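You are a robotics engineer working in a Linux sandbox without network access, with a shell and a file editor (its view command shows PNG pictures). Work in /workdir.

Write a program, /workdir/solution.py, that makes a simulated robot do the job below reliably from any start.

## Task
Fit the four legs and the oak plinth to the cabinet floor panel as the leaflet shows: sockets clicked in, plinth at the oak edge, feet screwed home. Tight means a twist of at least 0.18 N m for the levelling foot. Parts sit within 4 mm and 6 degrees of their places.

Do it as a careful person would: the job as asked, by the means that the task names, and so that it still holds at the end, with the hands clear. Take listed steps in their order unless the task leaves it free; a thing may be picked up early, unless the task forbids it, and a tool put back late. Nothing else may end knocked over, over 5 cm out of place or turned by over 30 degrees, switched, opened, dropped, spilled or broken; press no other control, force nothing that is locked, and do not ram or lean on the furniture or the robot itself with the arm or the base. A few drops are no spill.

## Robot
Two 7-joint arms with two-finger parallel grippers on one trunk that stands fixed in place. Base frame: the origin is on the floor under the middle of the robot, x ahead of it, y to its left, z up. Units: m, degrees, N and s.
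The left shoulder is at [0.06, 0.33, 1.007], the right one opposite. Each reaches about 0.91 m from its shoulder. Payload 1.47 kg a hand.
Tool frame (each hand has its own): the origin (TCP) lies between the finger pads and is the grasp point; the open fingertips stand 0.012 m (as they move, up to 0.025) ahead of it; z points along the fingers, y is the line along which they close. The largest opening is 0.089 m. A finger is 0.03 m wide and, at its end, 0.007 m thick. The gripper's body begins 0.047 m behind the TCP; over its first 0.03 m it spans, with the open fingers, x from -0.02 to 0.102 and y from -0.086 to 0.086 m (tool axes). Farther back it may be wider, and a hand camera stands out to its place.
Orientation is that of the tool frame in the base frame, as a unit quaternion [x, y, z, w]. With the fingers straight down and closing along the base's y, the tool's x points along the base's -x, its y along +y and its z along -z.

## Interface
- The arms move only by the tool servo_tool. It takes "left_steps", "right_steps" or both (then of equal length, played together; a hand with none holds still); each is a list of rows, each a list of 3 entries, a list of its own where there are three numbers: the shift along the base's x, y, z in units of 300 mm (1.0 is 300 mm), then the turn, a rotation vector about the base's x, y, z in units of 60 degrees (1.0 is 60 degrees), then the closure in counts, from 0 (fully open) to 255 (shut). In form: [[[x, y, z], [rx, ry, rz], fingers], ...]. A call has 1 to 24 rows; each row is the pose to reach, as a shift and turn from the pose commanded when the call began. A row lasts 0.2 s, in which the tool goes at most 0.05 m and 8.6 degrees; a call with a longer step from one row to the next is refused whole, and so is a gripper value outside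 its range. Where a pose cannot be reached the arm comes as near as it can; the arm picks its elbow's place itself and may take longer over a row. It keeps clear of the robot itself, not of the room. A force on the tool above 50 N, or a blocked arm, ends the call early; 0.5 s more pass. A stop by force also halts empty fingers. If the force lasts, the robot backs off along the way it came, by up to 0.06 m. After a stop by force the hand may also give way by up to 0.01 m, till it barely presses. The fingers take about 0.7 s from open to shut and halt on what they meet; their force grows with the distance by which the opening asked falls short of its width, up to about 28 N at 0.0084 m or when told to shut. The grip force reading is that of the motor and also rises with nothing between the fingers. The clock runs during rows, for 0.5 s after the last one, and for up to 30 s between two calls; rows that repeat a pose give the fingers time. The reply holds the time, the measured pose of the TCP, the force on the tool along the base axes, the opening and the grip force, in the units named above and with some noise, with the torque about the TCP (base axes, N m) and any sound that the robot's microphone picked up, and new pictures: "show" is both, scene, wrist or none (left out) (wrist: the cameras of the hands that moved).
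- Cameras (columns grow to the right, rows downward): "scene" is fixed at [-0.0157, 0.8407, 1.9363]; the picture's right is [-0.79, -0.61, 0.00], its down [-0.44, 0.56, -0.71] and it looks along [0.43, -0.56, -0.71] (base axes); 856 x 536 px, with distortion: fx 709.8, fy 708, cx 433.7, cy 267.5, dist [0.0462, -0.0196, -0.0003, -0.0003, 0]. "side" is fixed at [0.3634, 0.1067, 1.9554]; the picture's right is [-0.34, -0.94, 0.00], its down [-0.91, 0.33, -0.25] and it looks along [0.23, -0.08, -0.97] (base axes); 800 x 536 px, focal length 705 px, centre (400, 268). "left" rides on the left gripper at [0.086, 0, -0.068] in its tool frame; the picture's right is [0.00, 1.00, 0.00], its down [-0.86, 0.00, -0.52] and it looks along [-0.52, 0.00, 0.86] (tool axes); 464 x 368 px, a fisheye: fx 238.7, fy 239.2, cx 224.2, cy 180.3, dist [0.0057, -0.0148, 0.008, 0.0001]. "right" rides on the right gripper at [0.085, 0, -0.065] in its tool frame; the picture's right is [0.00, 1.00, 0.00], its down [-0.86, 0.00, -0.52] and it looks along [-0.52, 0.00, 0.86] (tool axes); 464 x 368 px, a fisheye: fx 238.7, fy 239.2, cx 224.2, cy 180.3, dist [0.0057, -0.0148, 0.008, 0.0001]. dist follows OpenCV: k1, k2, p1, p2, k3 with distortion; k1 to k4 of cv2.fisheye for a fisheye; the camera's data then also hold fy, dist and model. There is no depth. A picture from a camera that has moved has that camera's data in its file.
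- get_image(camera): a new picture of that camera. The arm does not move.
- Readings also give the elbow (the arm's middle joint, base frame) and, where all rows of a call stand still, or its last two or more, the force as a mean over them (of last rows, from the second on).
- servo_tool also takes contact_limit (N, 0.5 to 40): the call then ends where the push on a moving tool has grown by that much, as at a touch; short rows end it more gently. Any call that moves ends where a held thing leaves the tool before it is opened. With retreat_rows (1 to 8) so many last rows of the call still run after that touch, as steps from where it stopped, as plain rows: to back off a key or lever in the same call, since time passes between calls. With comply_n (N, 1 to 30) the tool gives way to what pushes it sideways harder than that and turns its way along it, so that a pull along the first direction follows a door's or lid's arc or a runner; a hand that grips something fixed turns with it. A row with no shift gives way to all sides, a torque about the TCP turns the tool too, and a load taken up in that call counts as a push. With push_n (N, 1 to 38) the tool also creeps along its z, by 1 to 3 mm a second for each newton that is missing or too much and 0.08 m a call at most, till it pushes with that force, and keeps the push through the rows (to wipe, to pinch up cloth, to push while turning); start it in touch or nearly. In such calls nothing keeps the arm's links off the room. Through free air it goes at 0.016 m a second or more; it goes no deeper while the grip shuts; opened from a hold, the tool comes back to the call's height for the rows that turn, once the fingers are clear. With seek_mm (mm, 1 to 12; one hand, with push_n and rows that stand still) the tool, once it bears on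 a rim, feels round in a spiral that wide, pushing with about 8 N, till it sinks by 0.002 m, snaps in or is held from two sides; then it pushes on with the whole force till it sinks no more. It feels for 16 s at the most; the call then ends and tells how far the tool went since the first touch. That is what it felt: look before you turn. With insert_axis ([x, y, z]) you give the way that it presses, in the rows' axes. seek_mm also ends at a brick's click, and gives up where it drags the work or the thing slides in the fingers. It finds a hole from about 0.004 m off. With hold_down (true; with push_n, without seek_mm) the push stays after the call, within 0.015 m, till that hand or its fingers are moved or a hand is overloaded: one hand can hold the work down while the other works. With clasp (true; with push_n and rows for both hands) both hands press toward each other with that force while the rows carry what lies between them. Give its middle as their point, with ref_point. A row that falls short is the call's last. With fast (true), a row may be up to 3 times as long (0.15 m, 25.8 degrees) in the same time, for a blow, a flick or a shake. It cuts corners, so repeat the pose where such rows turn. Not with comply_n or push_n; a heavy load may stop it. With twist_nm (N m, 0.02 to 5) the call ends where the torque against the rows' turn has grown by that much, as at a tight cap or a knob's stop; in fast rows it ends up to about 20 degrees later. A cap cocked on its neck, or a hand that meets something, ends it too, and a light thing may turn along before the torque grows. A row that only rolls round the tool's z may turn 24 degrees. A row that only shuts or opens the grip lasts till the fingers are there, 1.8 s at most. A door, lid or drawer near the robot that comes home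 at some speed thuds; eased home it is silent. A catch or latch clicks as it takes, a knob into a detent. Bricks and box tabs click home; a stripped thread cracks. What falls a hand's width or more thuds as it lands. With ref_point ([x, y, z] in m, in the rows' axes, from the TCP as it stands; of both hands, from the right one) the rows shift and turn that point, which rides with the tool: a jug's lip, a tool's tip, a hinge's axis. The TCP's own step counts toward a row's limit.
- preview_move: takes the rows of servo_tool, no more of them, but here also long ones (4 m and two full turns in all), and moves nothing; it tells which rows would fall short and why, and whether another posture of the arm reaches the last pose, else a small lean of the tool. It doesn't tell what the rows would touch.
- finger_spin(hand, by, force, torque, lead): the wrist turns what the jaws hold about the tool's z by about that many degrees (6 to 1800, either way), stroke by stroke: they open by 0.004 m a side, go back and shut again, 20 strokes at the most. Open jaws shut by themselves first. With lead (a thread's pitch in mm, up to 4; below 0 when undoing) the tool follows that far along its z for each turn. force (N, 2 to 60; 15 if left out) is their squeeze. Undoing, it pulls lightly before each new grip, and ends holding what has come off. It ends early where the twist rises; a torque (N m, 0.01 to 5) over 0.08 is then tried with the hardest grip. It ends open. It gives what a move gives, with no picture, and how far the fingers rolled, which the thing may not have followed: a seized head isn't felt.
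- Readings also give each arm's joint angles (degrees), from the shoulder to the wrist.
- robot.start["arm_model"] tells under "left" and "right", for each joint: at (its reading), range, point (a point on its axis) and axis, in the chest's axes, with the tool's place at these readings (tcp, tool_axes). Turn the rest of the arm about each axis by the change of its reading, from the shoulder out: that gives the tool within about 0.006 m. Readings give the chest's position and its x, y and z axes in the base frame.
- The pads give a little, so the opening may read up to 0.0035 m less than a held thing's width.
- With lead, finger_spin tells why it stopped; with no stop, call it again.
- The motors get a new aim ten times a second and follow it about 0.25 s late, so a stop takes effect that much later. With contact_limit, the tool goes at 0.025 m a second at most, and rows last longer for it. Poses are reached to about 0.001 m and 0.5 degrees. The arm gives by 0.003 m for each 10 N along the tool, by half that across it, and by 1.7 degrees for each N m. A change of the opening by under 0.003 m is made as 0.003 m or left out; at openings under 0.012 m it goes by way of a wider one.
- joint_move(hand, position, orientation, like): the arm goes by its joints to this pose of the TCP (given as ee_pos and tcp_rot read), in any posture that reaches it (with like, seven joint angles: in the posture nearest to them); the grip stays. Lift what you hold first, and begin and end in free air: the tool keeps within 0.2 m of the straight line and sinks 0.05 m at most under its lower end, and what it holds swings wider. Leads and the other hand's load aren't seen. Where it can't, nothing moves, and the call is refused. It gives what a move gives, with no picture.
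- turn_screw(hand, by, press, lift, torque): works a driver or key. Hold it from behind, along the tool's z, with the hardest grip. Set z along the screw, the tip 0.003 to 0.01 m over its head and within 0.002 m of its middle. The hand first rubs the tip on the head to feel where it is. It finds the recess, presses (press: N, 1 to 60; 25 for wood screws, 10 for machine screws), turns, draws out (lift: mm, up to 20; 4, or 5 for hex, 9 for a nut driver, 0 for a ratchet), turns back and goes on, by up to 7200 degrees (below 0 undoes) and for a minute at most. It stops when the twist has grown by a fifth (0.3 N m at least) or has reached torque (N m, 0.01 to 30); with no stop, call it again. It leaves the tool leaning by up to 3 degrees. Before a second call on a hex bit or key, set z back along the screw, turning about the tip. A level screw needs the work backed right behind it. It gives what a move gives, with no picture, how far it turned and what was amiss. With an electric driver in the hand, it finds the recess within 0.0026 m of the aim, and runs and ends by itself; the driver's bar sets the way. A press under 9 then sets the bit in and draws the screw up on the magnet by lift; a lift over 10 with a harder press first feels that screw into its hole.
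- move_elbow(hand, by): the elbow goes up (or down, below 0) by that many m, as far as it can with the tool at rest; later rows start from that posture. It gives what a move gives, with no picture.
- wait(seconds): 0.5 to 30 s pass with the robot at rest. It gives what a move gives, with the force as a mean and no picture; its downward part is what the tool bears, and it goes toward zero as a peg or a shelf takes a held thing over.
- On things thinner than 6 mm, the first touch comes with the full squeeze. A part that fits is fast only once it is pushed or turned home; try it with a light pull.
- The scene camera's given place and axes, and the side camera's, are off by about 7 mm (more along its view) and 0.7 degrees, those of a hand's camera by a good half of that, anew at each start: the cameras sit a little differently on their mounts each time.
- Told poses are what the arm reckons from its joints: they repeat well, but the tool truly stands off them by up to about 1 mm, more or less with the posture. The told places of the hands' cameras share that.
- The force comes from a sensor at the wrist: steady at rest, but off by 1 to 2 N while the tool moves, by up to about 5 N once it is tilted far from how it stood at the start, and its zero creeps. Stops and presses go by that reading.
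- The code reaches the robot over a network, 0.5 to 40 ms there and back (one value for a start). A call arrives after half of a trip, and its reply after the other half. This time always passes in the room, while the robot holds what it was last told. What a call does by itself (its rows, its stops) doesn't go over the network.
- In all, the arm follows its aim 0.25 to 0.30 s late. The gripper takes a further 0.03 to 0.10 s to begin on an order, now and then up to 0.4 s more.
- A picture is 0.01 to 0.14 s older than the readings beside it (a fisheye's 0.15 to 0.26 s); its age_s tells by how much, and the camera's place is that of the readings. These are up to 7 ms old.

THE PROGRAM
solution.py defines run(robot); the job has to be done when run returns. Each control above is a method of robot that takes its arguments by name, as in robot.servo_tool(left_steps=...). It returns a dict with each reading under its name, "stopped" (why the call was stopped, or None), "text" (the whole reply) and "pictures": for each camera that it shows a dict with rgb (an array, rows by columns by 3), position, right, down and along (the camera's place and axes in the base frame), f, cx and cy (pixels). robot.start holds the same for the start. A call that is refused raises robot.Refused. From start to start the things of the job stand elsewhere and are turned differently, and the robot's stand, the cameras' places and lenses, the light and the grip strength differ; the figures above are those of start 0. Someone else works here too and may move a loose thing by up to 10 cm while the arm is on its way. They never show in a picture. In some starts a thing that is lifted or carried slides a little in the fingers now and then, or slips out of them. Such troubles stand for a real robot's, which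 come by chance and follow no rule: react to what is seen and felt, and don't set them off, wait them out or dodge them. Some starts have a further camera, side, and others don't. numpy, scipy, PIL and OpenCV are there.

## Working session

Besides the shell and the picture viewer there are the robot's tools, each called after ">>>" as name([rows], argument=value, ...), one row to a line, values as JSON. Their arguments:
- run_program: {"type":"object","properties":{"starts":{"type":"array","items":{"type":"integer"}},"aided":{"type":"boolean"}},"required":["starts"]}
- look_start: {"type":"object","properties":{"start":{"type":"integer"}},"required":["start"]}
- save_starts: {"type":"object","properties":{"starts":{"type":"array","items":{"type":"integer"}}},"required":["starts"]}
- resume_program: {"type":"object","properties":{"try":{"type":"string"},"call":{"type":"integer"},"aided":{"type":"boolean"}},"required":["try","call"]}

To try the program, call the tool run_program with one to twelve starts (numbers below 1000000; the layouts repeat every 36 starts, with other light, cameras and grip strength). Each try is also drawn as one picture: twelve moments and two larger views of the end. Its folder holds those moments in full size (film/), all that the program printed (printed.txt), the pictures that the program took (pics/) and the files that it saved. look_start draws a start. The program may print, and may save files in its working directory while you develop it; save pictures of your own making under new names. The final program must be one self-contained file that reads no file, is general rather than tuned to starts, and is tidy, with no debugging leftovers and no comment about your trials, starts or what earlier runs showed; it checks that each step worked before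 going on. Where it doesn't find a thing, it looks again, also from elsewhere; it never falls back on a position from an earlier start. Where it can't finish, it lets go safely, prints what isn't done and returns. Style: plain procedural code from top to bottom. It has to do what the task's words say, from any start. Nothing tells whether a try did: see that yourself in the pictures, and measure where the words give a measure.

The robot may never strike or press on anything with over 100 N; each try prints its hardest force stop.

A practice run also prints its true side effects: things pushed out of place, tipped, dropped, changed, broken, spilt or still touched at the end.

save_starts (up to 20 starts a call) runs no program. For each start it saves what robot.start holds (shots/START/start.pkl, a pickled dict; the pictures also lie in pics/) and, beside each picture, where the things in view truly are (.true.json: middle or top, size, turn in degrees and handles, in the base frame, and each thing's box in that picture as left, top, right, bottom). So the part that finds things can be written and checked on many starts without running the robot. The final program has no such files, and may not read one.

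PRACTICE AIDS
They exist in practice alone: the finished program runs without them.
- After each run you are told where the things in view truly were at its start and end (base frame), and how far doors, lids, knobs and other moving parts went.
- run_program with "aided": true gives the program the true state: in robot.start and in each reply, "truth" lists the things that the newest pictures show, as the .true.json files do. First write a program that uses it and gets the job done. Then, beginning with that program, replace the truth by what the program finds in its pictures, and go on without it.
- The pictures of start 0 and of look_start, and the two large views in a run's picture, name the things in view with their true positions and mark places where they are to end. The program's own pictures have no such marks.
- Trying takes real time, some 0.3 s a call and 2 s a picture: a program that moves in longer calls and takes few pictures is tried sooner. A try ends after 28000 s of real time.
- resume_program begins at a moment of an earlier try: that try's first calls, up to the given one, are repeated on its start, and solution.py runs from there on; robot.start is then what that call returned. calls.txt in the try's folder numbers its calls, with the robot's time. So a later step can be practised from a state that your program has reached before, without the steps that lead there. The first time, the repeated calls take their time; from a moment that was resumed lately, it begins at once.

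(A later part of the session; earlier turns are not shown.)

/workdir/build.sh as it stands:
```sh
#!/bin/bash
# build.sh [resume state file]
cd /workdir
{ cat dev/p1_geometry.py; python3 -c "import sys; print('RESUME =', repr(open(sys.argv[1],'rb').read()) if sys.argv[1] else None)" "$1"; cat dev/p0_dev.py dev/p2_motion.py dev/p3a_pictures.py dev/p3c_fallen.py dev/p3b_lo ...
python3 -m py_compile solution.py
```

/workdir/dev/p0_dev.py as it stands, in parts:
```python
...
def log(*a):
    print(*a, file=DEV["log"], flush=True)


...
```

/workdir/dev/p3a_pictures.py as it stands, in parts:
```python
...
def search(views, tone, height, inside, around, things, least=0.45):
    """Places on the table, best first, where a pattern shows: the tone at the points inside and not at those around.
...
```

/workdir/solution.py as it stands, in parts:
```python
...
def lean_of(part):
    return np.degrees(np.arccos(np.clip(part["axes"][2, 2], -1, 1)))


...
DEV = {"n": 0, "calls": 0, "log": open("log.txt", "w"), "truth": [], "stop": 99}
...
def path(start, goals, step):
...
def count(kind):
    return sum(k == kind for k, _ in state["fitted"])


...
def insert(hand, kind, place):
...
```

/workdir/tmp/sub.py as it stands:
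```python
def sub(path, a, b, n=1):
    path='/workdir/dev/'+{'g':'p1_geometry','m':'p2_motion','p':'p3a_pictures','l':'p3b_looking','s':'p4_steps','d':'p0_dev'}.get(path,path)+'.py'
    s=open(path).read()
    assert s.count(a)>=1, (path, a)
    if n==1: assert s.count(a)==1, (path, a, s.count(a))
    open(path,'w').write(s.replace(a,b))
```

```bash
cd /workdir && cat dev/p3b_looking.py
```

```text
# ---------------------------------------------------------------- looking

def load_of(hand):
    """The part in a hand, where it is now."""
    return state["held"][hand] and out_of_hand(state["held"][hand], *pose(hand))


def take_picture(hand):
    state["last"] = state["robot"].wait(seconds=0.5)
    reply = state["robot"].get_image(camera=hand)
    view = dict(reply["pictures"][hand], hand=hand, tool=pose(hand), opening=reading(hand, "grip_width"), load=load_of(hand))
    keep(view, reply)  # DEV
    return view


def look_for_panel(view):
    panel, good, share = refine(state["panel"], [view], state["loose"], (12.0, 6.0, 3.0, 2.0))
    report("panel", panel, good, share)  # DEV
    if good < 50 or share < 0.8:
        raise Trouble("the panel is not seen where it was")
    state["panel"] = panel


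def look_for_part(hand, part):
    """Make sure that a loose part is still under the hand, and note just where."""
    if "stray" in part:
        return
    others = [p for p in state["loose"] if p is not part] + fitted_parts()
    found, good, share = refine(part, [take_picture(hand)], others)
    report("part", found, good, share)  # DEV
    if good < 20 or share < 0.62 or np.linalg.norm(found["place"] - part["place"]) > 0.006:
        state["doubted"].append(part["place"])
        raise Trouble(f"the {part['kind']} is not seen where it was")
    part.update(found)


def look_for_sag(view):
    """How far the plinth has slid down in the fingers."""
    held, bare = view["load"], dict(view, load=None)
    fits = [refine(displaced(held, [0, 0, -sag, 0]), [bare], [], height=True) for sag in np.arange(0.0, 0.05, 0.008)]
    plinth, good, share = max(fits, key=lambda fit: fit[1] * fit[2])
    report("sag", plinth, good, share)  # DEV
    if good > 25 and share > 0.6:
        view["load"] = plinth
    return max(held["place"][2] - view["load"]["place"][2], 0.0)


def look_over_table(lookouts):
    views = []
    for hand in HANDS:
        park(OTHER[hand])
        for ahead, aside, swing, tilt in lookouts:
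            place = shoulder(hand) + [ahead, aside * SIDE[hand], 0.0]
            cross(hand, stance_at(place, 0.5 * bearing(hand, place) + swing * SIDE[hand], tilt), 0.088)
            views.append(take_picture(hand))
    return views


def look_round(hand, point):
    """Pictures of a place from three sides."""
    views = []
    park(OTHER[hand])
    for swing, tilt, distance in ((-55, 46, 0.33), (0, 14, 0.30), (55, 46, 0.33)):
        stance = stance_at(point, bearing(hand, point) + swing * SIDE[hand], tilt)
        sight = np.array([0.086, 0.0, -0.068]) + distance * np.array([-0.52, 0.0, 0.86])
        cross(hand, within_reach(hand, shifted(stance, -axes_of(stance) @ sight)), 0.088)
        views.append(take_picture(hand))
    return views


def look_closer(point):
    """Pictures of a place from above and, aslant, from either side."""
    views = []
    for ahead, aside, tilt in ((-0.10, 0.19, 46), (0.02, 0.0, 10), (-0.10, -0.19, 46)):
        place = np.array([max(point[0] + ahead, shoulder("left")[0] + 0.42), point[1] + aside, state["table"] + 0.20])
        hand = "left" if place[1] > 0 else "right"
        stance = within_reach(hand, stance_at(place, np.clip(heading(point - place), -70, 70) if aside else bearing(hand, place), tilt))
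        if can_visit(hand, stance):
            cross(hand, stance, 0.088)
            views.append(take_picture(hand))
            note_grey(views[-1])
    park(hand)
    return views


def set_up_cameras(views):
    """Find the table's height and put the cameras' colours and mounts right, with the panel as the gauge."""
    state["white"] = {hand: whitest([v for v in views if v["hand"] == hand]) for hand in HANDS}
    state["mount"] = {hand: np.zeros(6) for hand in HANDS}
    panel = search_panel(views, shoulder("left")[2] - np.arange(0.19, 0.34, 0.02))
    state["panel"], good, share = refine(panel, views, [], (10.0, 6.0, 4.0, 3.0), height=True)
    report("first", state["panel"], good, share)  # DEV
    if good < 100:
        return False
    for hand in HANDS[::-1]:
        views += look_round(hand, state["panel"]["place"])
    return fit_mounts(views) > 0.85


def find_panel(views):
    guesses = (state["panel"], search_panel(views, [state["panel"]["place"][2]]))
    panel, good, share = max((refine(g, views, [], (10.0, 6.0, 3.0, 2.0)) for g in guesses), key=lambda fit: fit[1])
    report("panel", panel, good, share)  # DEV
    if good > 100 and share > 0.7:
        state["panel"] = panel
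    return state["panel"] is panel


def missing(kind):
    return WANTED[kind] - count(kind) - sum(part["kind"] == kind for part in state["loose"])


def is_among(place, places):
    return any(np.linalg.norm(place - other) < 0.008 for other in places)


def find_parts(views):
    """Note the loose parts that stand on the table, in their tray or stand, or unfastened in a seat.

    Once something has been dropped, a part in a new place has to fit well to pass for upright."""
    state["loose"] = []
    for kind in ("plinth", "socket", "foot", "tube"):
        known = fitted_parts() + state["loose"]
        if not missing(kind) or (kind == "plinth" and kind in state["last at"]):
            continue
        hidden = known + [state["panel"]]
        guesses = search_plinth(views, hidden) if kind == "plinth" else search_round(views, kind, hidden)
        rivals = [] if kind == "plinth" else guesses[:missing(kind)]
        if kind != "plinth":
            guesses += [dict(seat_of(kind, leg), stray=True) for leg in free_legs(kind)]
        fits = [refine(guess, views, known + [g for g in rivals if g is not guess]) for guess in guesses]
        for part, good, share in sorted(fits, key=lambda fit: -fit[2]):
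            report("loose", part, good, share)  # DEV
            apart = all(np.linalg.norm((p["place"] - part["place"])[:2]) > 0.028 for p in state["loose"])
            fallen = state["last at"] and not is_among(part["place"], state["first places"])
            least = 0.35 if kind == "plinth" else 0.68 if "stray" in part else 0.92 if fallen else 0.75
            if good >= 40 and share > least and apart and missing(kind) and not is_among(part["place"], state["doubted"]):
                state["loose"].append(part)


def find_stray(kind, views):
    """Look for a part that may lie anyhow, and make sure of it from close by; returns whether one was found."""
    known = fitted_parts() + state["loose"]
    for guess, score in search_anyhow(kind, views, known)[:2]:
        report("guess", guess, 0, score)  # DEV
        if score > 0.55:
            part, score = fit_anyhow(kind, look_closer(middle_of(guess)) + views, middle_of(guess), 0.03, known)
            report("stray", part, 0, score)  # DEV
            if score > (0.55 if kind == "tube" and lean_of(part) < 5 else 0.65):
                state["loose"].append(dict(part, stray=True))
                return True
    return False


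def note_fixtures():
    """The sockets' tray and the plinth's stand lie under those parts as they are first seen, and the table under all."""
    fixtures, table = state["fixtures"], state["table"]
    sockets = np.array([p["place"] for p in state["loose"] if p["kind"] == "socket"])
    if len(sockets) == WANTED["socket"]:
        half = [*(np.ptp(sockets[:, :2], axis=0) / 2 + 0.037), TRAY_HEIGHT]
        fixtures.setdefault("tray", dict(thing("tray", [*sockets.mean(0)[:2], table]), half=half))
    for plinth in [p for p in state["loose"] if p["kind"] == "plinth" and "stray" not in p]:
        for name, y, half in (("stand", 0.0, [0.025, 0.142, STAND_HEIGHT]), ("left slot", 0.132, [0.025, 0.010, 0.026]),
                              ("right slot", -0.132, [0.025, 0.010, 0.026])):
            fixtures.setdefault(name, dict(thing(name, to_world(plinth, [0, y, -STAND_HEIGHT]), plinth["axes"]), half=half))
    state.setdefault("first places", [part["place"] for part in state["loose"]])
    clouds = [cloud for item in state["loose"] + [state["panel"]] for cloud in lumps(item)]
    state.setdefault("table edges", ConvexHull(np.vstack(clouds)[:, :2]).equations)


def survey():
    """Find the panel and the loose parts; what doesn't show is looked for from elsewhere."""
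    views = []
    for attempt, lookouts in enumerate(LOOKOUTS):
        views += look_over_table(lookouts)
        state["cameras set"] = state["cameras set"] or set_up_cameras(views)
        panel_seen = state["cameras set"] and find_panel(views)
        if not panel_seen:
            continue
        find_parts(views)
        for kind in ("plinth", "socket", "foot", "tube") if attempt or state["last at"] else ():
            while missing(kind) and find_stray(kind, views):
                pass
        if not any(missing(kind) for kind in WANTED):
            break
    if not panel_seen:
        raise Trouble("the panel is not to be seen")
    note_fixtures()
```

```bash
cd /workdir && sed -n 1,270p dev/p4_steps.py
```

```text
# ---------------------------------------------------------------- what stands where

def count(kind):
    return sum(k == kind for k, _ in state["fitted"])


def free_legs(kind):
    return [leg for leg in range(WANTED[kind]) if (kind, leg) not in state["fitted"]]


def panel_turn():
    return heading(state["panel"]["axes"][:, 0])


def seat_of(kind, leg, panel=None):
    """A part as it sits on the panel."""
    panel = panel or state["panel"]
    if kind == "plinth":
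        return thing(kind, to_world(panel, [HOLES[0, 0] - RING_AHEAD, 0, 0]), panel["axes"])
    height = FOOT_HOME if kind == "foot" and ("run down", leg) in state["fitted"] else SEAT[kind]
    return thing(kind, to_world(panel, HOLES[leg] + UP * height))


def fitted_parts(but_leg=None, panel=None):
    return [seat_of(kind, leg, panel) for kind, leg in state["fitted"]
            if kind in WANTED and (leg != but_leg or kind == "plinth")]


def obstacles(but_part=None, but_leg=None):
    loose = [p for p in state["loose"] if p is not but_part]
    return [state["panel"], *state["fixtures"].values(), *fitted_parts(but_leg), *loose]


def room_round(part, things):
    points = np.vstack(lumps(part))[::3]
    return min([distance_to(item, points).min() for item in things] + [1.0])


def inland(points):
    """How far points lie within that part of the table on which the things first stood."""
    return -(points[..., :2] @ state["table edges"][:, :2].T + state["table edges"][:, 2]).max(-1)


def is_seated(part, leg):
    return is_among(part["place"], [seat_of(part["kind"], leg)["place"]])


def foot_top(leg):
    return seat_of("foot", leg)["place"] + UP * SHAPES["foot"][-1][2]


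# ---------------------------------------------------------------- planning

def best_of(hand, stances, kind, width, things):
    """The stance that is best for room and reach, after its score; that is below 0 where none will do."""
    best = (-1.0, None)
    for stance in stances:
        if any(np.abs((stance - tried) * [1, 1, 1, 0.0005, 0.0005, 0.0005]).max() < 0.006 for tried in state["failed grasps"]):
            continue
        swing = abs(wrap(stance[3] - bearing(hand, stance[:3])))
        spare = min(spare_reach(hand, s) for s in (stance, raised(stance, RISE[kind]), drawn_off(stance, RISE[kind])))
        bonus = 0.3 * min(spare, 0.02) + 1e-4 * min(wrist_bend(hand, stance), 15) - 2e-5 * swing - 1e-4 * abs(stance[4])
        if swing <= 135 and spare >= 0.004 and 0.03 + bonus > best[0] and wrist_bend(hand, aloft(hand, stance)) >= 10:
            gap = min(clearance(drawn_off(stance, h), width + PLAY, things) for h in (0.0, 0.03, RISE[kind]))
            score = min(gap, 0.015) + 0.015 + bonus
            if gap > 0.003 and score > best[0]:
                best = (score, stance)
    return best


def all_round(hand, point, tilt, step=10):
    return [stance_at(point, bearing(hand, point) + swing, tilt) for swing in sorted(range(-110, 111, step), key=abs)]


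def holds_for(kind):
    """The ways to hold a part, as stances in its own frame."""
    points = product([0], (0, -0.025, 0.025), (0.050, 0.062, 0.074)) if kind == "plinth" else [UP * GRIP_HEIGHT[kind]]
    sides = (-90, 90) if kind == "plinth" else (0,)
    return [stance_at(point, side, tilt) for point, side, tilt in product(points, sides, (0, 15, 25, 32, 39, 46))]


def best_stance(hand, part, hold, things):
    """The stance for a hold on a part, after its score; a round part may be held from any side."""
    kind, point = part["kind"], to_world(part, hold[:3])
    stances = all_round(hand, point, hold[4]) if kind in SHAPES else [stance_of(hand, point, part["axes"] @ axes_of(hold))]
    score, stance = best_of(hand, stances, kind, GRIP_WIDTH[kind], things)
    return score - 0.2 * np.linalg.norm(hold[:3] - UP * GRIP_HEIGHT[kind]), stance


def plan_carry(kind):
    """The hand, the part to take next, the stances at both ends and its leg; None where no part can be brought."""
    parts = [p for p in state["loose"] if p["kind"] == kind and (kind == "plinth" or lean_of(p) < 5)]
    legs = free_legs(kind)
    plans = {(i, j): (0.0, None) for i in range(len(parts)) for j in range(len(legs))}
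    pairs = [(i, j) for i, j in plans if room_round(seat_of(kind, legs[j]), [p for p in state["loose"] if p is not parts[i]]) > 0.005]
    pairs = [(i, j) for i, j in pairs if is_seated(parts[i], legs[j])] or pairs
    for hand, hold in product(HANDS, holds_for(kind)) if pairs else ():
        grasps = [best_stance(hand, part, hold, obstacles(but_part=part)) for part in parts]
        places = [best_stance(hand, seat_of(kind, leg), hold, obstacles(but_leg=leg)) for leg in legs]
        for i, j in pairs:
            score, stances = min(grasps[i][0], places[j][0]), (grasps[i][1], places[j][1])
            if score > plans[i, j][0] and ("stray" not in parts[i] or can_visit(hand, *stances)):
                plans[i, j] = (score, (hand, parts[i], *stances, legs[j]))
    pairings = [[plans[pair] for pair in enumerate(order)] for order in permutations(range(len(legs)), len(parts))]
    pairing = max(pairings, key=lambda chosen: sum(score + (score > 0) for score, _ in chosen))
    return max(pairing, key=lambda plan: plan[0], default=(0.0, None))[1]


def pinches(hand, part, turn):
    """Ways to pinch a fallen part along the line about which it has tipped, the surest first.

    Each is a stance, the width, and the hand's tilt once it has turned the part so far towards the upright."""
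    kind, things, ways = part["kind"], obstacles(but_part=part), []
    sides = range(0, 180, 20) if lean_of(part) > 160 else [heading(part["axes"][:, 2])]
    for (point, width, most), side, way, tilt in product(PINCHES[kind], sides, (1, -1), TILTS):
        stance, turned = stance_at(to_world(part, point), side + 90 - 90 * way, tilt), tilt + way * turn
        for short in np.arange(0.0, most + 0.001, 0.004) if TILTS[0] <= turned <= TILTS[-1] else ():
            grasp = stance_of(hand, stance[:3] - short * axes_of(stance)[:, 2], axes_of(stance))
            if clearance(grasp, width + 0.010, [part]) > 0.003 and best_of(hand, [grasp], kind, width, things)[0] > 0:
                ways.append((short + 2e-4 * abs(tilt + turned - 30), grasp, width, turned))
                break
    return [way[1:] for way in sorted(ways, key=lambda way: way[0])]


def free_stance(hand, part, grasp, width, tilt):
    """A stance at this tilt in which a pinched part rests on the table with the most room round it, or None."""
    load, things = in_hand(part, grasp[:3], axes_of(grasp)), obstacles(but_part=part)
    spots = table_grid(0.03).reshape(-1, 3) + UP * state["table"]
    room = np.min([distance_to(item, spots) for item in things] + [inland(spots)], axis=0)
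    height = -np.vstack(lumps(out_of_hand(load, 0 * UP, axes_of(stance_at(UP, 0, tilt)))))[:, 2].min()
    for k in sorted(np.flatnonzero(room > 0.03), key=lambda k: 0.2 * np.linalg.norm(spots[k] - shoulder(hand)) - min(room[k], 0.08)):
        spot = spots[k] + UP * height
        for stance in all_round(hand, spot, tilt, 22):
            placed = out_of_hand(load, spot, axes_of(stance))
            if (inland(middle_of(placed)) > 0.03 and best_of(hand, [stance], part["kind"], width, things)[0] > 0.025
                    and room_round(placed, things) > 0.015):
                return stance
    return None


def plan_righting(parts):
    """The hand, one of the fallen parts, the stances in which it is pinched and set down, and the width; or None.

    A part that is upside down is first laid on its side, and one that is hemmed in is first moved as it lies."""
    for share, part in product((1, 0), parts):
        turn = share * (lean_of(part) if lean_of(part) < 110 else 95)
        for hand in sorted(HANDS, key=lambda h: np.linalg.norm(shoulder(h) - part["place"])):
            for grasp, width, tilt in pinches(hand, part, turn)[:8]:
                place = free_stance(hand, part, grasp, width, tilt)
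                if place is not None and can_visit(hand, grasp, place):
                    return hand, part, grasp, place, width
    return None


def moved_panel(change, share=1.0):
    return displaced(state["panel"], share * np.asarray(change))


def plan_slide():
    """The shift and turn that take the panel nearest to the work place without its meeting anything."""
    wanted = np.array([*(WORK_PLACE - state["panel"]["place"][:2]), 0.0, -panel_turn()])
    corners = np.array([(1, 1), (1, -1), (-1, -1), (-1, 1), (1, 1)]) * PANEL_HALF
    rim = np.vstack([np.linspace([*a, -0.004], [*b, -0.004], 30) for a, b in zip(corners, corners[1:])])
    others = state["loose"] + list(state["fixtures"].values())

    def room(change, share):
        return min([distance_to(item, to_world(moved_panel(change, share), rim)).min() for item in others] + [0.012])

    changes = [wanted * [x, y, 0, turn] for x in (1, 0.75, 0.5, 0) for y in (1, 0.66, 0.33, 0) for turn in (1, 0.5, 0)]
    for change in sorted(changes, key=lambda c: np.linalg.norm((wanted - c) * [1, 1, 0, 0.002])):
        if all(room(change, share) > room(change, 0.0) - 0.003 for share in (0.25, 0.5, 0.75, 1.0)):
            return change


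def plan_turning(turner, leg, hold):
    """The stance in which a hand can twist a foot, clear of the other hand that holds its tube."""
    point, best = foot_top(leg) + UP * 0.004, (0.0, None)
    for tilt in (15, 22, 30, 38):
        for azimuth in range(-130, 131, 10):
            sweep = [stance_at(point, azimuth - a, tilt) for a in (0, 20, 40)]
            if min(spare_reach(turner, raised(s, 0.04)) for s in sweep) > 0.008:
                gap = min(min(hands_gap(s, 0.066, hold, 0.03), clearance(s, 0.066, obstacles(but_leg=leg)) + 0.01) for s in sweep)
                best = max(best, (gap + 2e-4 * (38 - tilt), sweep[0]), key=lambda b: b[0])
    if best[1] is None:
        raise Trouble("there is no room to twist a foot")
    return best[1]


# ---------------------------------------------------------------- handling

def take(hand, part, grasp, width):
    kind, before = part["kind"], dict(part)
    travel(hand, drawn_off(grasp, RISE[kind]), width + PLAY)
    move(hand, drawn_off(grasp, LOOK_FROM[kind]))
    look_for_part(hand, part)
    grasp = carried(grasp, before, part)
    state["failed grasps"].append(grasp)
    if feel(hand, grasp):
        raise Trouble(f"the hand met something on its way down to the {kind}")
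    settle(hand, grasp)
    look_for_part(hand, part)
    if abs(set_fingers(hand, 0.0) - width) > 0.004:
        raise Trouble(f"the fingers did not close on the {kind}")
    state["failed grasps"].pop()
    state["held"][hand] = dict(in_hand(part, *pose(hand)), width=width, grasp=grasp)
    state["loose"] = [p for p in state["loose"] if p is not part]


def lift(hand):
    part = state["held"][hand]
    move(hand, raised(part["grasp"], RISE[part["kind"]]), step=0.02)


def let_go(hand):
    part, state["held"][hand] = state["held"][hand], None
    set_fingers(hand, part["width"] + PLAY)
    move(hand, within_reach(hand, drawn_off(here(hand), RISE[part["kind"]])), step=0.025)


def set_down(hand, place):
    travel(hand, raised(place, RISE[state["held"][hand]["kind"]]))
    move(hand, raised(place, 0.055))
    feel(hand, raised(place, -0.008), 4.0)
    press(hand, 8.0, 5)
    press(hand, 1.0, 4)
    let_go(hand)


def bring(hand, kind, place):
    """Carry the held part over its seat, as the panel is seen now; returns the stance in which it would sit."""
    behind, before = -0.003 * place[4] * turn_about(UP, place[3])[:, 0], state["panel"]
    travel(hand, aloft(hand, shifted(place, behind)))
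    view = take_picture(hand)
    sag = look_for_sag(view) if kind == "plinth" else 0.0
    look_for_panel(view)
    place = raised(carried(place, before, state["panel"]), sag)
    over = raised(place, LEAD_IN[kind] + 0.020)
    move(hand, aloft(hand, place), raised(place, RISE[kind]), over, step=0.03)
    settle(hand, over)
    return place


def is_fast(hand):
    """Try the held part with a light pull."""
    start, slack = here(hand), reading(hand, "wrist_force")[2]
    feel(hand, raised(start, 0.004), 3.0)
    pull = slack - reading(hand, "wrist_force")[2]
    feel(hand, start, 10.0)
    return pull > 3.0


def insert(hand, kind, place):
    state["snapped"] = False
    entered = place[2] + min(0.6 * LEAD_IN[kind], 0.015)
    for limit in (4.0, 7.0, 10.0):
        if here(hand)[2] > entered:
            feel(hand, raised(place, -0.003), limit)
    if here(hand)[2] > entered + 0.002:
        press(hand, 9.0, 4, seek_mm=6)
    if here(hand)[2] > entered + 0.002:
        if kind == "foot":  # its thread may have caught, so that it would pull the tube out with it
            settle(hand, raised(place, here(hand)[2] - place[2]))
            let_go(hand)
        raise Trouble(f"the {kind} does not seem to have gone in")
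    for force in (30.0, 38.0) if kind == "socket" else (10.0,):
        if not state["snapped"]:
            press(hand, force, 7 if kind == "socket" else 4)
    press(hand, 1.0, 4)
    log("inserted", kind, "off", here(hand) - place, state["snapped"])  # DEV
    if kind == "socket" and not (state["snapped"] or is_fast(hand)):
```

```bash
cd /workdir && sed -n 270,520p dev/p4_steps.py
```

```text
    if kind == "socket" and not (state["snapped"] or is_fast(hand)):
        raise Trouble("the socket did not click in")
    if kind != "socket" and here(hand)[2] < place[2] - 0.004:
        raise Trouble(f"the {kind} has missed its seat")


def slide_panel():
    """Slide the panel towards the work place by its two front legs, one in each hand; returns whether it went."""
    kind, change = "tube" if count("tube") == 4 else "socket", plan_slide()
    if np.linalg.norm(change * [1, 1, 0, 0.003]) < 0.012 or not {(kind, 0), (kind, 1)} <= set(state["fitted"]):
        return False

    def stances(share):
        panel = moved_panel(change, share)
        height = 0.064 if kind == "tube" else GRIP_HEIGHT[kind] + SEAT[kind]
        return {hand: stance_at(to_world(panel, HOLES[leg] + UP * height), heading(panel["axes"][:, 0]) - 35 * SIDE[hand], 22)
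                for leg, hand in enumerate(HANDS)}

    for hand in HANDS:
        move(hand, aloft(hand, here(hand)))
    for hand in sorted(HANDS, key=lambda h: np.linalg.norm(here(h)[:3] - state["panel"]["place"])):
        goal = stances(0.0)[hand]
        cross(hand, raised(goal, RISE[kind]), GRIP_WIDTH[kind] + PLAY)
        if feel(hand, goal):
            raise Trouble(f"the {hand} hand met something on its way down to the leg")
    if any(abs(set_fingers(hand, 0.0) - GRIP_WIDTH[kind]) > 0.004 for hand in HANDS):
        raise Trouble("the fingers did not close on the leg")
    steps = [stances(0.5 - 0.5 * np.cos(np.pi * k / 14)) for k in range(1, 15)]
    play({hand: rows_for(hand, [s[hand] for s in steps]) for hand in HANDS})
    state["panel"] = moved_panel(change)
    for hand in HANDS:
        set_fingers(hand, GRIP_WIDTH[kind] + PLAY)
    for hand in HANDS:
        move(hand, aloft(hand, here(hand)), step=0.03)
    park("left")
    look_for_panel(take_picture("right"))
    return True


# ---------------------------------------------------------------- the steps

def stand_up(parts):
    """Bring one of some fallen parts nearer to standing free; returns whether there was a way to."""
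    plan = plan_righting(parts)
    if plan:
        hand, part, grasp, place, width = plan
        log("PLAN righting", part["kind"], hand, grasp, place, width)  # DEV
        take(hand, part, grasp, width)
        lift(hand)
        set_down(hand, place)
    return bool(plan)


def fit_part(kind):
    """Bring one more part of this kind to its seat, or stand up one that has fallen: at once if it lies on the panel."""
    parts = [part for part in state["loose"] if part["kind"] == kind]
    fallen = [part for part in parts if lean_of(part) > 5]
    if not parts:
        raise Trouble(f"no loose {kind} is to be seen")
    if kind == "plinth":
        slide_panel()
    elif stand_up([part for part in fallen if room_round(part, [state["panel"]]) < 0.003]):
        return
    plan = plan_carry(kind)
    if not plan and stand_up(fallen):
        return
    plan = plan or (slide_panel() and plan_carry(kind))
    if not plan:
        raise Trouble(f"no {kind} can be brought to its place")
    hand, part, grasp, place, leg = plan
    log("PLAN", kind, leg, hand, grasp, place)  # DEV
    take(hand, part, grasp, GRIP_WIDTH[kind])
    if not is_seated(part, leg):
        lift(hand)
        place = bring(hand, kind, place)
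    insert(hand, kind, place)
    state["fitted"].append((kind, leg))
    let_go(hand)


def run_down(leg):
    """Spin a foot down its thread with one hand, bearing on it so that the tube stays."""
    hand = HANDS[leg % 2]
    ahead = bearing(hand, foot_top(leg))
    travel(hand, aloft(hand, stance_at(foot_top(leg), ahead + 60.0)), 0.067)
    view = take_picture(hand)
    look_for_panel(view)
    report("placed", *refine(seat_of("foot", leg), [view], []))  # DEV
    if refine(seat_of("foot", leg), [view], [])[2] < 0.4:
        state["fitted"].remove(("foot", leg))
        raise Trouble("a foot is not on its tube any more")
    start = stance_at(foot_top(leg), ahead + 120.0)
    move(hand, raised(start, 0.04))
    if feel(hand, start):
        raise Trouble("the hand met something on its way down to the foot")
    settle(hand, start)
    turns = [[0, 0, -k * 23.5 / 60] for k in range(11)]
    rows = [[[0, 0, 0], turn, 255] for turn in turns[:1] + turns] + [[[0, 0, 0], turn, closure(0.067)] for turn in turns[::-1]]
    for _ in range(5):
        play({hand: rows}, push_n=12.0)
    move(hand, within_reach(hand, raised(here(hand), 0.05)), step=0.025)
    view = take_picture(hand)
    look_for_panel(view)
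    foot, good, share = refine(thing("foot", to_world(state["panel"], HOLES[leg] + UP * FOOT_HOME)), [view], [], height=True)
    report("spun", foot, good, share)  # DEV
    if good < 20 or to_local(state["panel"], foot["place"])[2] > FOOT_HOME + 0.003:
        raise Trouble("the foot has not gone down its thread")
    state["fitted"].append(("run down", leg))


def twist(turner, start):
    """Turn a foot in small steps, stroke by stroke, till it bears enough of a twist; returns whether it does."""
    for _ in range(12):
        slack = reading(turner, "ft_torque")[2]
        if abs(set_fingers(turner, 0.0) - GRIP_WIDTH["foot"]) > 0.004:
            raise Trouble("the fingers did not close on the foot")
        most = 0.0
        for _ in range(7):
            if most < ENOUGH_TWIST:
                play({turner: [[[0, 0, 0], [0, 0, -6 / 60], 255]] * 2})
                most = max(most, reading(turner, "ft_torque")[2] - slack)
        log("TWIST", most)  # DEV
        set_fingers(turner, 0.066)
        if most >= ENOUGH_TWIST:
            return True
        move(turner, start)
    return False


def grip_tube(holder, hold):
    """The fingers just fit between the plinth's ring and the foot's skirt; the opening tells if they are on either."""
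    for _ in range(3):
        settle(holder, hold)
        width = set_fingers(holder, 0.0)
        if abs(width - GRIP_WIDTH["tube"]) < 0.003:
            return
        set_fingers(holder, 0.046)
        hold = raised(hold, 0.002 if width > 0.038 else -0.002)
    raise Trouble("the fingers did not close on the tube")


def tighten(leg):
    """Hold a tube from the side with one hand and screw its foot home with the other."""
    holder, turner = HANDS[leg % 2], HANDS[1 - leg % 2]
    point = to_world(state["panel"], HOLES[leg] + UP * 0.0685)
    hold = stance_at(point, panel_turn() - SIDE[holder] * (120 if leg < 2 else 95), 88)
    along = axes_of(hold)[:, 2]
    hold = shifted(hold, -0.012 * along)
    start, back = plan_turning(turner, leg, hold), shifted(hold, -0.05 * along)
    if here(holder)[4] < 60:
        travel(holder, stance_at(back[:3] + UP * 0.12, back[3], 30), 0.044)
    move(holder, raised(back, 0.10))
    lift_elbow(holder)
    move(holder, raised(back, 0.03))
    if feel(holder, back) or feel(holder, hold):
        raise Trouble("the hand met something on its way to the tube")
    grip_tube(holder, hold)
    cross(turner, raised(start, 0.04), 0.066)
    if feel(turner, start):
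        raise Trouble("the hand met something on its way down to the foot")
    settle(turner, start)
    if not twist(turner, start):
        raise Trouble("the foot does not get tight")
    state["fitted"].append(("tight", leg))
    move(turner, raised(here(turner), 0.04), step=0.02)
    park(turner)
    set_fingers(holder, 0.044)
    move(holder, back, raised(back, 0.10), step=0.02)
    if leg >= 2:
        move(holder, stance_at(back[:3] + UP * 0.12, back[3], 30))


def next_step():
    for kind, wanted in WANTED.items():
        if count(kind) < wanted:
            return fit_part(kind)
    if count("run down") < 4:
        return run_down([leg for leg in (1, 3, 2, 0) if ("run down", leg) not in state["fitted"]][0])
    return tighten([leg for leg in (0, 2, 1, 3) if ("tight", leg) not in state["fitted"]][0])


def back_off():
    """Get both hands out of the work, empty."""
    for hand in HANDS:
        if not state["held"][hand] and state["fingers"][hand] == 255:
            set_fingers(hand, reading(hand, "grip_width") + 0.014)
    for hand in sorted(HANDS, key=lambda h: here(h)[4]):
        stance = here(hand)
        if abs(stance[5]) > 5:
            move(hand, within_reach(hand, drawn_off(stance, 0.05)), step=0.02)
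        if stance[4] > TILTS[-1] + 3:
            park(OTHER[hand])
            back = shifted(stance, -0.05 * axes_of(stance)[:, 2])
            move(hand, back, raised(back, 0.10), stance_at(back[:3] + UP * 0.12, back[3], 30), step=0.02)
        if here(hand)[2] < state["table"] + TRAVEL_HEIGHT - 0.02:
            move(hand, aloft(hand, here(hand)), step=0.025)
    for hand in HANDS:
        if state["held"][hand]:
            set_down(hand, state["held"][hand]["grasp"])
        park(hand)


def run(robot):
    state.update({"robot": robot, "last": robot.start, "hand points": {}, "fingers": dict.fromkeys(HANDS, 0),
                  "held": dict.fromkeys(HANDS), "fitted": [], "loose": [], "fixtures": {}, "snapped": False,
                  "cameras set": False, "last at": {}, "doubted": [], "failed grasps": []})
    state["table"] = shoulder("left")[2] - TRAVEL_HEIGHT - 0.03
    setbacks, lost = 0, True
    if not resumed():  # DEV
      for hand in sorted(HANDS, key=lambda h: -SIDE[h] * reading(h, "ee_pos")[1]):
        unfold(hand)
    else:  # DEV
        lost = False  # DEV
    while count("tight") < 4 and setbacks < 6:
        done = len(state["fitted"])
        try:
            if lost:
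                back_off()
                survey()
            checkpoint(len(state["fitted"]))  # DEV
            if len(state["fitted"]) >= DEV["stop"]: return  # DEV
            next_step()
            lost = len(state["fitted"]) == done
        except (Trouble, robot.Refused) as trouble:
            print(f"{trouble}; looking again")
            log("TROUBLE", trouble)  # DEV
            lost = True
        except Exception as error:  # DEV
            import traceback  # DEV
            log(traceback.format_exc())  # DEV
            print("ERROR", repr(error))  # DEV
            return  # DEV
        setbacks = setbacks + 1 if lost else 0
    try:
        back_off()
    except (Trouble, robot.Refused) as trouble:
        print(trouble)
    undone = [f"{wanted - count(step)} x {step}" for step, wanted in {**WANTED, "tight": 4}.items() if count(step) < wanted]
    print("Not done: " + ", ".join(undone) if undone else "All four legs and the plinth are fitted.")
```

```bash
cd /workdir && cat tmp/sub.py && cat dev/x_sag.py && cat tmp/ev.sh && ls runs | tail -20
```

```text
def sub(path, a, b, n=1):
    path='/workdir/dev/'+{'g':'p1_geometry','m':'p2_motion','p':'p3a_pictures','l':'p3b_looking','s':'p4_steps','d':'p0_dev'}.get(path,path)+'.py'
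    s=open(path).read()
    assert s.count(a)>=1, (path, a)
    if n==1: assert s.count(a)==1, (path, a, s.count(a))
    open(path,'w').write(s.replace(a,b))


DEV["brings"] = {}
plain_bring = bring


def bring(hand, kind, place):
    place = plain_bring(hand, kind, place)
    n = DEV["brings"][kind] = DEV["brings"].get(kind, 0) + 1
    return raised(place, -DEV["sags"].get((kind, n), 0.0))
#!/bin/bash
# events of a run, from the first trouble on
grep -E "^(TROUBLE|TRUTH|PLAN|PREVIEW|LET FALL|inserted|  STRAYERR|JOINT|SEEN (part|stray|guess))" runs/$1/log.txt | awk '/LET FALL|TROUBLE/{p=1} p' | sed 's/  */ /g; s/\([0-9]\.[0-9][0-9][0-9]\)[0-9]/\1/g; s/\([0-9][0-9]\)\.[0-9][0-9]* /\1 /g' | cut -c1-${2:-170}
025_start100
025_start104
025_start107
025_start109
025_start110
025_start112
025_start54
025_start8
026_start129
026_start130
026_start131
026_start132
026_start133
026_start134
026_start135
026_start136
027_start135
027_start137
027_start138
027_start139
```

```bash
cd /workdir && cp -r dev dev_bak_027 && python3 - <<'EOF'
import sys; sys.path.insert(0,'tmp')
from sub import sub
sub('g','''TONE = {"socket": "black", "tube": "grey", "foot": "black", "plinth": "wooden"}
''','''TONE = {"socket": "black", "tube": "grey", "foot": "black", "plinth": "wooden"}
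CONVINCING = {"socket": 0.70, "tube": 0.58, "foot": 0.73, "plinth": 0.70}  # agreement with the pictures
''')
sub('l','''            if score > (0.55 if kind == "tube" and lean_of(part) < 5 else 0.65):''','''            if score > CONVINCING[kind]:''')
sub('s','''    while count("tight") < 4 and setbacks < 6:''','''    while count("tight") < 4 and setbacks < 8:''')
EOF
./build.sh && cat dev/x_sag.py >> solution.py && cat >> solution.py <<'EOF'
DEV["sags"]={("foot",1):0.010,("foot",3):0.007,("tube",2):0.010}
DEV["stop"]=13
EOF
python3 -m py_compile solution.py && echo ok; grep -h -A1 "^SEEN stray" runs/02[4-7]*/log.txt | grep -v "^--" | paste - - | awk '{print $3, $(NF-8), $(NF-7), $(NF-6), $(NF-5), $(NF-4), $(NF-3), $(NF-2), $(NF-1), $NF}' | sort | head -70
```

```text
ok
foot 0 0.26 STRAYERR stray [-97.1 214.9 -8.4] lean 90/0
foot 0 0.38 STRAYERR stray [-48.7 378. 23.2] lean 0/0
foot 0 0.41 STRAYERR stray [-55.6 374.2 27.2] lean 92/0
foot 0 0.61 STRAYERR stray [-38. 129.5 -86.1] lean 77/0
foot 0 0.62 STRAYERR stray [-39.4 144.7 -87.2] lean 74/2
foot 0 0.63 STRAYERR stray [-37.9 -27.8 -81.5] lean 92/0
foot 0 0.65 STRAYERR stray [-37. 27.4 -81.5] lean 97/0
foot 0 0.66 STRAYERR stray [-0.7 2.8 0.9] lean 0/0
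foot 0 0.67 STRAYERR stray [-0.2 2.7 -1.6] lean 0/0
foot 0 0.68 STRAYERR stray [1.7 0.4 0.3] lean 0/0
foot 0 0.73 STRAYERR stray [-0.4 0.9 -1.1] lean 0/0
foot 0 0.74 STRAYERR stray [-1.1 0.9 0.7] lean 0/0
foot 0 0.75 STRAYERR stray [-0.1 0.6 -0.8] lean 0/0
foot 0 0.76 STRAYERR stray [-0. -1.3 -0.5] lean 0/0
foot 0 0.77 STRAYERR stray [-0.3 0.5 1.1] lean 68/69
foot 0 0.77 STRAYERR stray [-0.5 0.1 0.6] lean 68/67
foot 0 0.78 STRAYERR stray [-0.7 0.8 -1.8] lean 69/69
foot 0 0.79 STRAYERR stray [-0.3 1.1 0.8] lean 0/0
foot 0 0.79 STRAYERR stray [-0.5 1. -1.2] lean 0/0
foot 0 0.82 STRAYERR stray [-1.4 0.3 -1.2] lean 68/67
foot 0 0.83 STRAYERR stray [-0.1 1.8 -0.6] lean 67/67
foot 0 0.83 STRAYERR stray [-0.2 -1.1 -1.8] lean 70/69
foot 0 0.83 STRAYERR stray [-0.4 -2.5 -1.7] lean 69/69
foot 0 0.83 STRAYERR stray [-0.6 -3.2 -2.2] lean 67/67
foot 0 0.84 STRAYERR stray [0.1 2.3 4.2] lean 178/153
foot 0 0.85 STRAYERR stray [-0.2 0.4 1.3] lean 178/156
foot 0 0.85 STRAYERR stray [-0.6 1.7 4.8] lean 178/153
foot 0 0.85 STRAYERR stray [-0.7 -1. 0.9] lean 68/69
foot 0 0.86 STRAYERR stray [-1.1 1. 1.9] lean 178/156
foot 0 0.87 STRAYERR stray [-0.1 1.5 0.7] lean 179/170
foot 0 0.87 STRAYERR stray [-0.2 -1.6 1.8] lean 0/0
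foot 0 0.87 STRAYERR stray [-0.2 1.2 1.4] lean 178/158
foot 0 0.87 STRAYERR stray [1.2 0.1 1.4] lean 0/0
foot 0 0.88 STRAYERR stray [-0.6 1.5 1.7] lean 0/0
foot 0 0.88 STRAYERR stray [-0.9 0.6 0.5] lean 0/0
foot 0 0.89 STRAYERR stray [-2.2 -0.7 0.7] lean 67/67
foot 0 0.89 STRAYERR stray [-2.2 -1. 1.2] lean 67/69
foot 0 0.89 STRAYERR stray [-2.3 -0.6 2.2] lean 67/67
foot 0 0.89 STRAYERR stray [-2.4 -0.3 0.9] lean 66/67
foot 0 0.89 STRAYERR stray [-2.5 -0.9 1.9] lean 66/67
foot 0 0.89 STRAYERR stray [-2.6 -0.5 0.7] lean 70/69
foot 0 0.89 STRAYERR stray [-2.7 -0.7 0.8] lean 67/67
foot 0 0.90 STRAYERR stray [-0.7 -0.8 -0.3] lean 180/180
foot 0 0.90 STRAYERR stray [-0.8 1.2 3.2] lean 178/180
foot 0 0.90 STRAYERR stray [0.1 2.3 0.8] lean 179/180
foot 0 0.90 STRAYERR stray [0.4 1. 1.5] lean 179/180
foot 0.26 STRAYERR stray [-93.6 206.3 -20. ] lean 92/0
foot 0.58 STRAYERR stray [ -3.8 8.3 -93.5] lean 178/0
foot 0.59 STRAYERR stray [ 0.2 8.7 -86.1] lean 163/0
foot 0.62 STRAYERR stray [ -0.4 15. -85.5] lean 90/0
foot 0.62 STRAYERR stray [ -3.5 16. -85.8] lean 68/0
foot 0.63 STRAYERR stray [ -1.1 13. -87.1] lean 88/0
foot 0.63 STRAYERR stray [ -2.4 13. -89.8] lean 68/0
foot 0.63 STRAYERR stray [ -3.3 12.6 -93.4] lean 177/0
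foot 0.63 STRAYERR stray [ -6.4 15.7 -93.4] lean 0/0
foot 0.63 STRAYERR stray [ -6.5 10.2 -84.2] lean 156/0
foot 0.63 STRAYERR stray [ -8.5 15.2 -87.9] lean 72/0
foot 0.63 STRAYERR stray [ 2.1 9.6 -89.7] lean 66/0
foot 0.64 STRAYERR stray [ -1.9 13. -89.6] lean 91/0
foot 0.64 STRAYERR stray [ -3. 13.1 -91.3] lean 178/0
foot 0.64 STRAYERR stray [ -3.4 13.8 -89.1] lean 175/0
foot 0.64 STRAYERR stray [ -5.8 9.7 -92.9] lean 174/0
foot 0.64 STRAYERR stray [ -6.3 15.2 -92.5] lean 178/0
foot 0.64 STRAYERR stray [ -6.7 14.3 -94.4] lean 0/0
foot 0.64 STRAYERR stray [ -7. 14.6 -93.9] lean 0/0
foot 0.64 STRAYERR stray [ 0.5 10.9 -89.2] lean 64/0
foot 0.64 STRAYERR stray [-35.3 -19.5 -85. ] lean 73/0
foot 0.65 STRAYERR stray [ -4. 17.5 -88.7] lean 67/0
foot 0.65 STRAYERR stray [ 0.4 8.4 -85.5] lean 94/0
foot 0.66 STRAYERR stray [ -1.4 13.9 -89.9] lean 66/0
```

```bash
cd /workdir && python3 - <<'EOF'
import glob,re,numpy as np,collections
R=collections.defaultdict(list)
for f in sorted(glob.glob('runs/02[2-7]*/log.txt')):
    L=open(f).read().split('\n')
    for a,b in zip(L,L[1:]):
        if a.startswith('SEEN stray') and 'STRAYERR' in b:
            kind=a.split()[2]; sc=float(a.split()[-1])
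            e=np.array([float(x) for x in re.search(r'\[(.*)\]',b).group(1).split()])
            z=float(re.search(r'\[(.*)\]',a).group(1).split()[2])
            R[kind,np.linalg.norm(e)<8].append((sc,f.split('/')[1][:3]+'_'+f.split('/')[1][9:],round(z,2)))
for k in sorted(R):
    v=sorted(R[k])
    print(k,len(v), v[:9] if k[1] else v[-9:])
EOF
```

```text
('foot', np.False_) 51 [(0.69, '027_139', 0.78), (0.69, '027_139', 0.78), (0.69, '027_139', 0.78), (0.69, '027_139', 0.78), (0.7, '027_139', 0.78), (0.7, '027_139', 0.78), (0.71, '024_127', 0.78), (0.71, '027_135', 0.79), (0.85, '024_122', 0.74)]
('foot', np.True_) 103 [(0.66, '027_138', 0.85), (0.67, '027_135', 0.85), (0.67, '027_135', 0.85), (0.67, '027_138', 0.85), (0.68, '027_135', 0.85), (0.7, '024_127', 0.85), (0.73, '027_135', 0.85), (0.74, '027_138', 0.85), (0.75, '027_135', 0.85)]
('plinth', np.False_) 1 [(0.62, '024_127', 0.74)]
('plinth', np.True_) 28 [(0.76, '024_127', 0.74), (0.77, '026_131', 0.75), (0.79, '024_122', 0.75), (0.79, '026_129', 0.76), (0.79, '026_133', 0.74), (0.8, '024_125', 0.74), (0.81, '024_125', 0.75), (0.81, '024_126', 0.76), (0.81, '024_126', 0.76)]
('tube', np.True_) 3 [(0.65, '024_124', 0.76), (0.67, '024_122', 0.77), (0.86, '024_122', 0.76)]
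```

>>> run_program(starts=[135,139,138], aided=true)

```text
start 135: the program ran to its end; ended at 614 s after 367 calls; force stops 0; side effects: none; picture: runs/028_start135/film.png
truly, at the start (base frame, m): cabinet floor panel middle [0.695, -0.088, 0.749], turned -85.0 degrees; leg tube middle [0.695, 0.114, 0.787], turned -116.0 degrees; leg tube middle [0.597, 0.121, 0.787], turned -107.0 degrees; leg tube middle [0.584, 0.245, 0.787], turned -61.0 degrees; leg tube middle [0.561, 0.321, 0.787], turned -93.0 degrees; oak plinth middle [0.715, -0.419, 0.788], turned 0.0 degrees; leg socket middle [0.682, 0.283, 0.766], turned -90.0 degrees; levelling foot middle [0.559, -0.323, 0.757], turned -80.0 degrees; leg socket middle [0.682, 0.197, 0.766], turned -90.0 degrees; levelling foot middle [0.667, -0.311, 0.757], turned -88.0 degrees; leg socket middle [0.768, 0.283, 0.766], turned -90.0 degrees; levelling foot middle [0.758, -0.332, 0.757], turned -88.0 degrees; leg socket middle [0.768, 0.197, 0.766], turned -90.0 degrees; levelling foot middle [0.902, -0.29, 0.757], turned -115.0 degrees
truly, at the end (base frame, m): cabinet floor panel middle [0.631, -0.018, 0.749], turned -91.0 degrees; leg tube middle [0.694, -0.114, 0.811], turned -139.0 degrees; leg tube middle [0.57, -0.112, 0.811], turned -141.0 degrees; leg tube middle [0.697, 0.077, 0.811], turned -89.0 degrees; leg tube middle [0.573, 0.078, 0.811], turned -105.0 degrees; oak plinth middle [0.557, -0.017, 0.798], turned -92.0 degrees; leg socket middle [0.573, 0.078, 0.766], turned -124.0 degrees; levelling foot middle [0.694, -0.114, 0.869], turned -57.0 degrees; leg socket middle [0.694, -0.114, 0.766], turned -133.0 degrees; levelling foot middle [0.57, -0.112,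 0.869], turned -67.0 degrees; leg socket middle [0.697, 0.076, 0.766], turned -117.0 degrees; levelling foot middle [0.573, 0.078, 0.869], turned -47.0 degrees; leg socket middle [0.57, -0.112, 0.766], turned -127.0 degrees; levelling foot middle [0.698, 0.077, 0.869], turned -35.0 degrees; leaflet middle [0.998, 0.03, 0.873], turned -96.0 degrees
the foot does not seem to have gone in; looking again
the foot does not seem to have gone in; looking again

start 139: the program ran to its end; ended at 598 s after 369 calls; force stops 0; side effects: none; picture: runs/028_start139/film.png
truly, at the start (base frame, m): cabinet floor panel middle [0.713, -0.055, 0.749], turned -84.0 degrees; leg tube middle [0.596, 0.168, 0.787], turned -92.0 degrees; leg tube middle [0.578, 0.23, 0.787], turned -89.0 degrees; leg tube middle [0.58, 0.291, 0.787], turned -82.0 degrees; leg tube middle [0.642, 0.389, 0.787], turned -74.0 degrees; oak plinth middle [0.715, -0.419, 0.788], turned 0.0 degrees; leg socket middle [0.682, 0.283, 0.766], turned -90.0 degrees; levelling foot middle [0.558, -0.311, 0.757], turned -90.0 degrees; leg socket middle [0.682, 0.197, 0.766], turned -90.0 degrees; levelling foot middle [0.661, -0.278, 0.757], turned -87.0 degrees; leg socket middle [0.768, 0.283, 0.766], turned -90.0 degrees; levelling foot middle [0.761, -0.306, 0.757], turned -79.0 degrees; leg socket middle [0.768, 0.197, 0.766], turned -90.0 degrees; levelling foot middle [0.899, -0.287, 0.757], turned -50.0 degrees
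truly, at the end (base frame, m): cabinet floor panel middle [0.633, -0.016, 0.749], turned -89.0 degrees; leg tube middle [0.698, -0.11, 0.811], turned -154.0 degrees; leg tube middle [0.574, -0.111, 0.811], turned -128.0 degrees; leg tube middle [0.697, 0.08, 0.811], turned -46.0 degrees; leg tube middle [0.573, 0.079, 0.811], turned -108.0 degrees; oak plinth middle [0.56, -0.017, 0.798], turned -90.0 degrees; leg socket middle [0.572, 0.079, 0.766], turned -122.0 degrees; levelling foot middle [0.574, -0.111, 0.869], turned -70.0 degrees; leg socket middle [0.696, 0.08, 0.766], turned -106.0 degrees; levelling foot middle [0.698, -0.11, 0.869], turned -73.0 degrees; leg socket middle [0.698, -0.11, 0.766], turned -75.0 degrees; levelling foot middle [0.573, 0.078, 0.869], turned -37.0 degrees; leg socket middle [0.574, -0.111, 0.766], turned -124.0 degrees; levelling foot middle [0.697, 0.08, 0.869], turned -40.0 degrees; leaflet middle [0.97, -0.012, 0.873], turned -92.0 degrees
the foot does not seem to have gone in; looking again
the foot does not seem to have gone in; looking again

start 138: the program ran to its end; ended at 605 s after 369 calls; force stops 0; side effects: none; picture: runs/028_start138/film.png
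truly, at the start (base frame, m): cabinet floor panel middle [0.733, -0.074, 0.749], turned -105.0 degrees; leg tube middle [0.58, 0.137, 0.787], turned -81.0 degrees; leg tube middle [0.571, 0.204, 0.787], turned -94.0 degrees; leg tube middle [0.652, 0.349, 0.787], turned -86.0 degrees; leg tube middle [0.553, 0.294, 0.787], turned -113.0 degrees; oak plinth middle [0.715, -0.419, 0.788], turned 0.0 degrees; leg socket middle [0.682, 0.283, 0.766], turned -90.0 degrees; levelling foot middle [0.58, -0.298, 0.757], turned -96.0 degrees; leg socket middle [0.682, 0.197, 0.766], turned -90.0 degrees; levelling foot middle [0.664, -0.321, 0.757], turned -79.0 degrees; leg socket middle [0.768, 0.283, 0.766], turned -90.0 degrees; levelling foot middle [0.754, -0.322, 0.757], turned -106.0 degrees; leg socket middle [0.768, 0.197, 0.766], turned -90.0 degrees; levelling foot middle [0.868, -0.34, 0.757], turned -97.0 degrees
truly, at the end (base frame, m): cabinet floor panel middle [0.632, -0.016, 0.749], turned -90.0 degrees; leg tube middle [0.695, -0.112, 0.811], turned -101.0 degrees; leg tube middle [0.57, -0.111, 0.811], turned -112.0 degrees; leg tube middle [0.573, 0.079, 0.811], turned -100.0 degrees; leg tube middle [0.696, 0.079, 0.811], turned -108.0 degrees; oak plinth middle [0.557, -0.016, 0.798], turned -91.0 degrees; leg socket middle [0.696, 0.079, 0.766], turned -175.0 degrees; levelling foot middle [0.573, 0.079, 0.869], turned -65.0 degrees; leg socket middle [0.695, -0.111, 0.766], turned -124.0 degrees; levelling foot middle [0.695, -0.112, 0.869], turned -56.0 degrees; leg socket middle [0.571, -0.11, 0.766], turned -112.0 degrees; levelling foot middle [0.57, -0.111, 0.869], turned -82.0 degrees; leg socket middle [0.572, 0.08, 0.766], turned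 -90.0 degrees; levelling foot middle [0.696, 0.079, 0.869], turned -63.0 degrees; leaflet middle [1.022, -0.05, 0.873], turned -92.0 degrees
the foot does not seem to have gone in; looking again
the foot does not seem to have gone in; looking again
```

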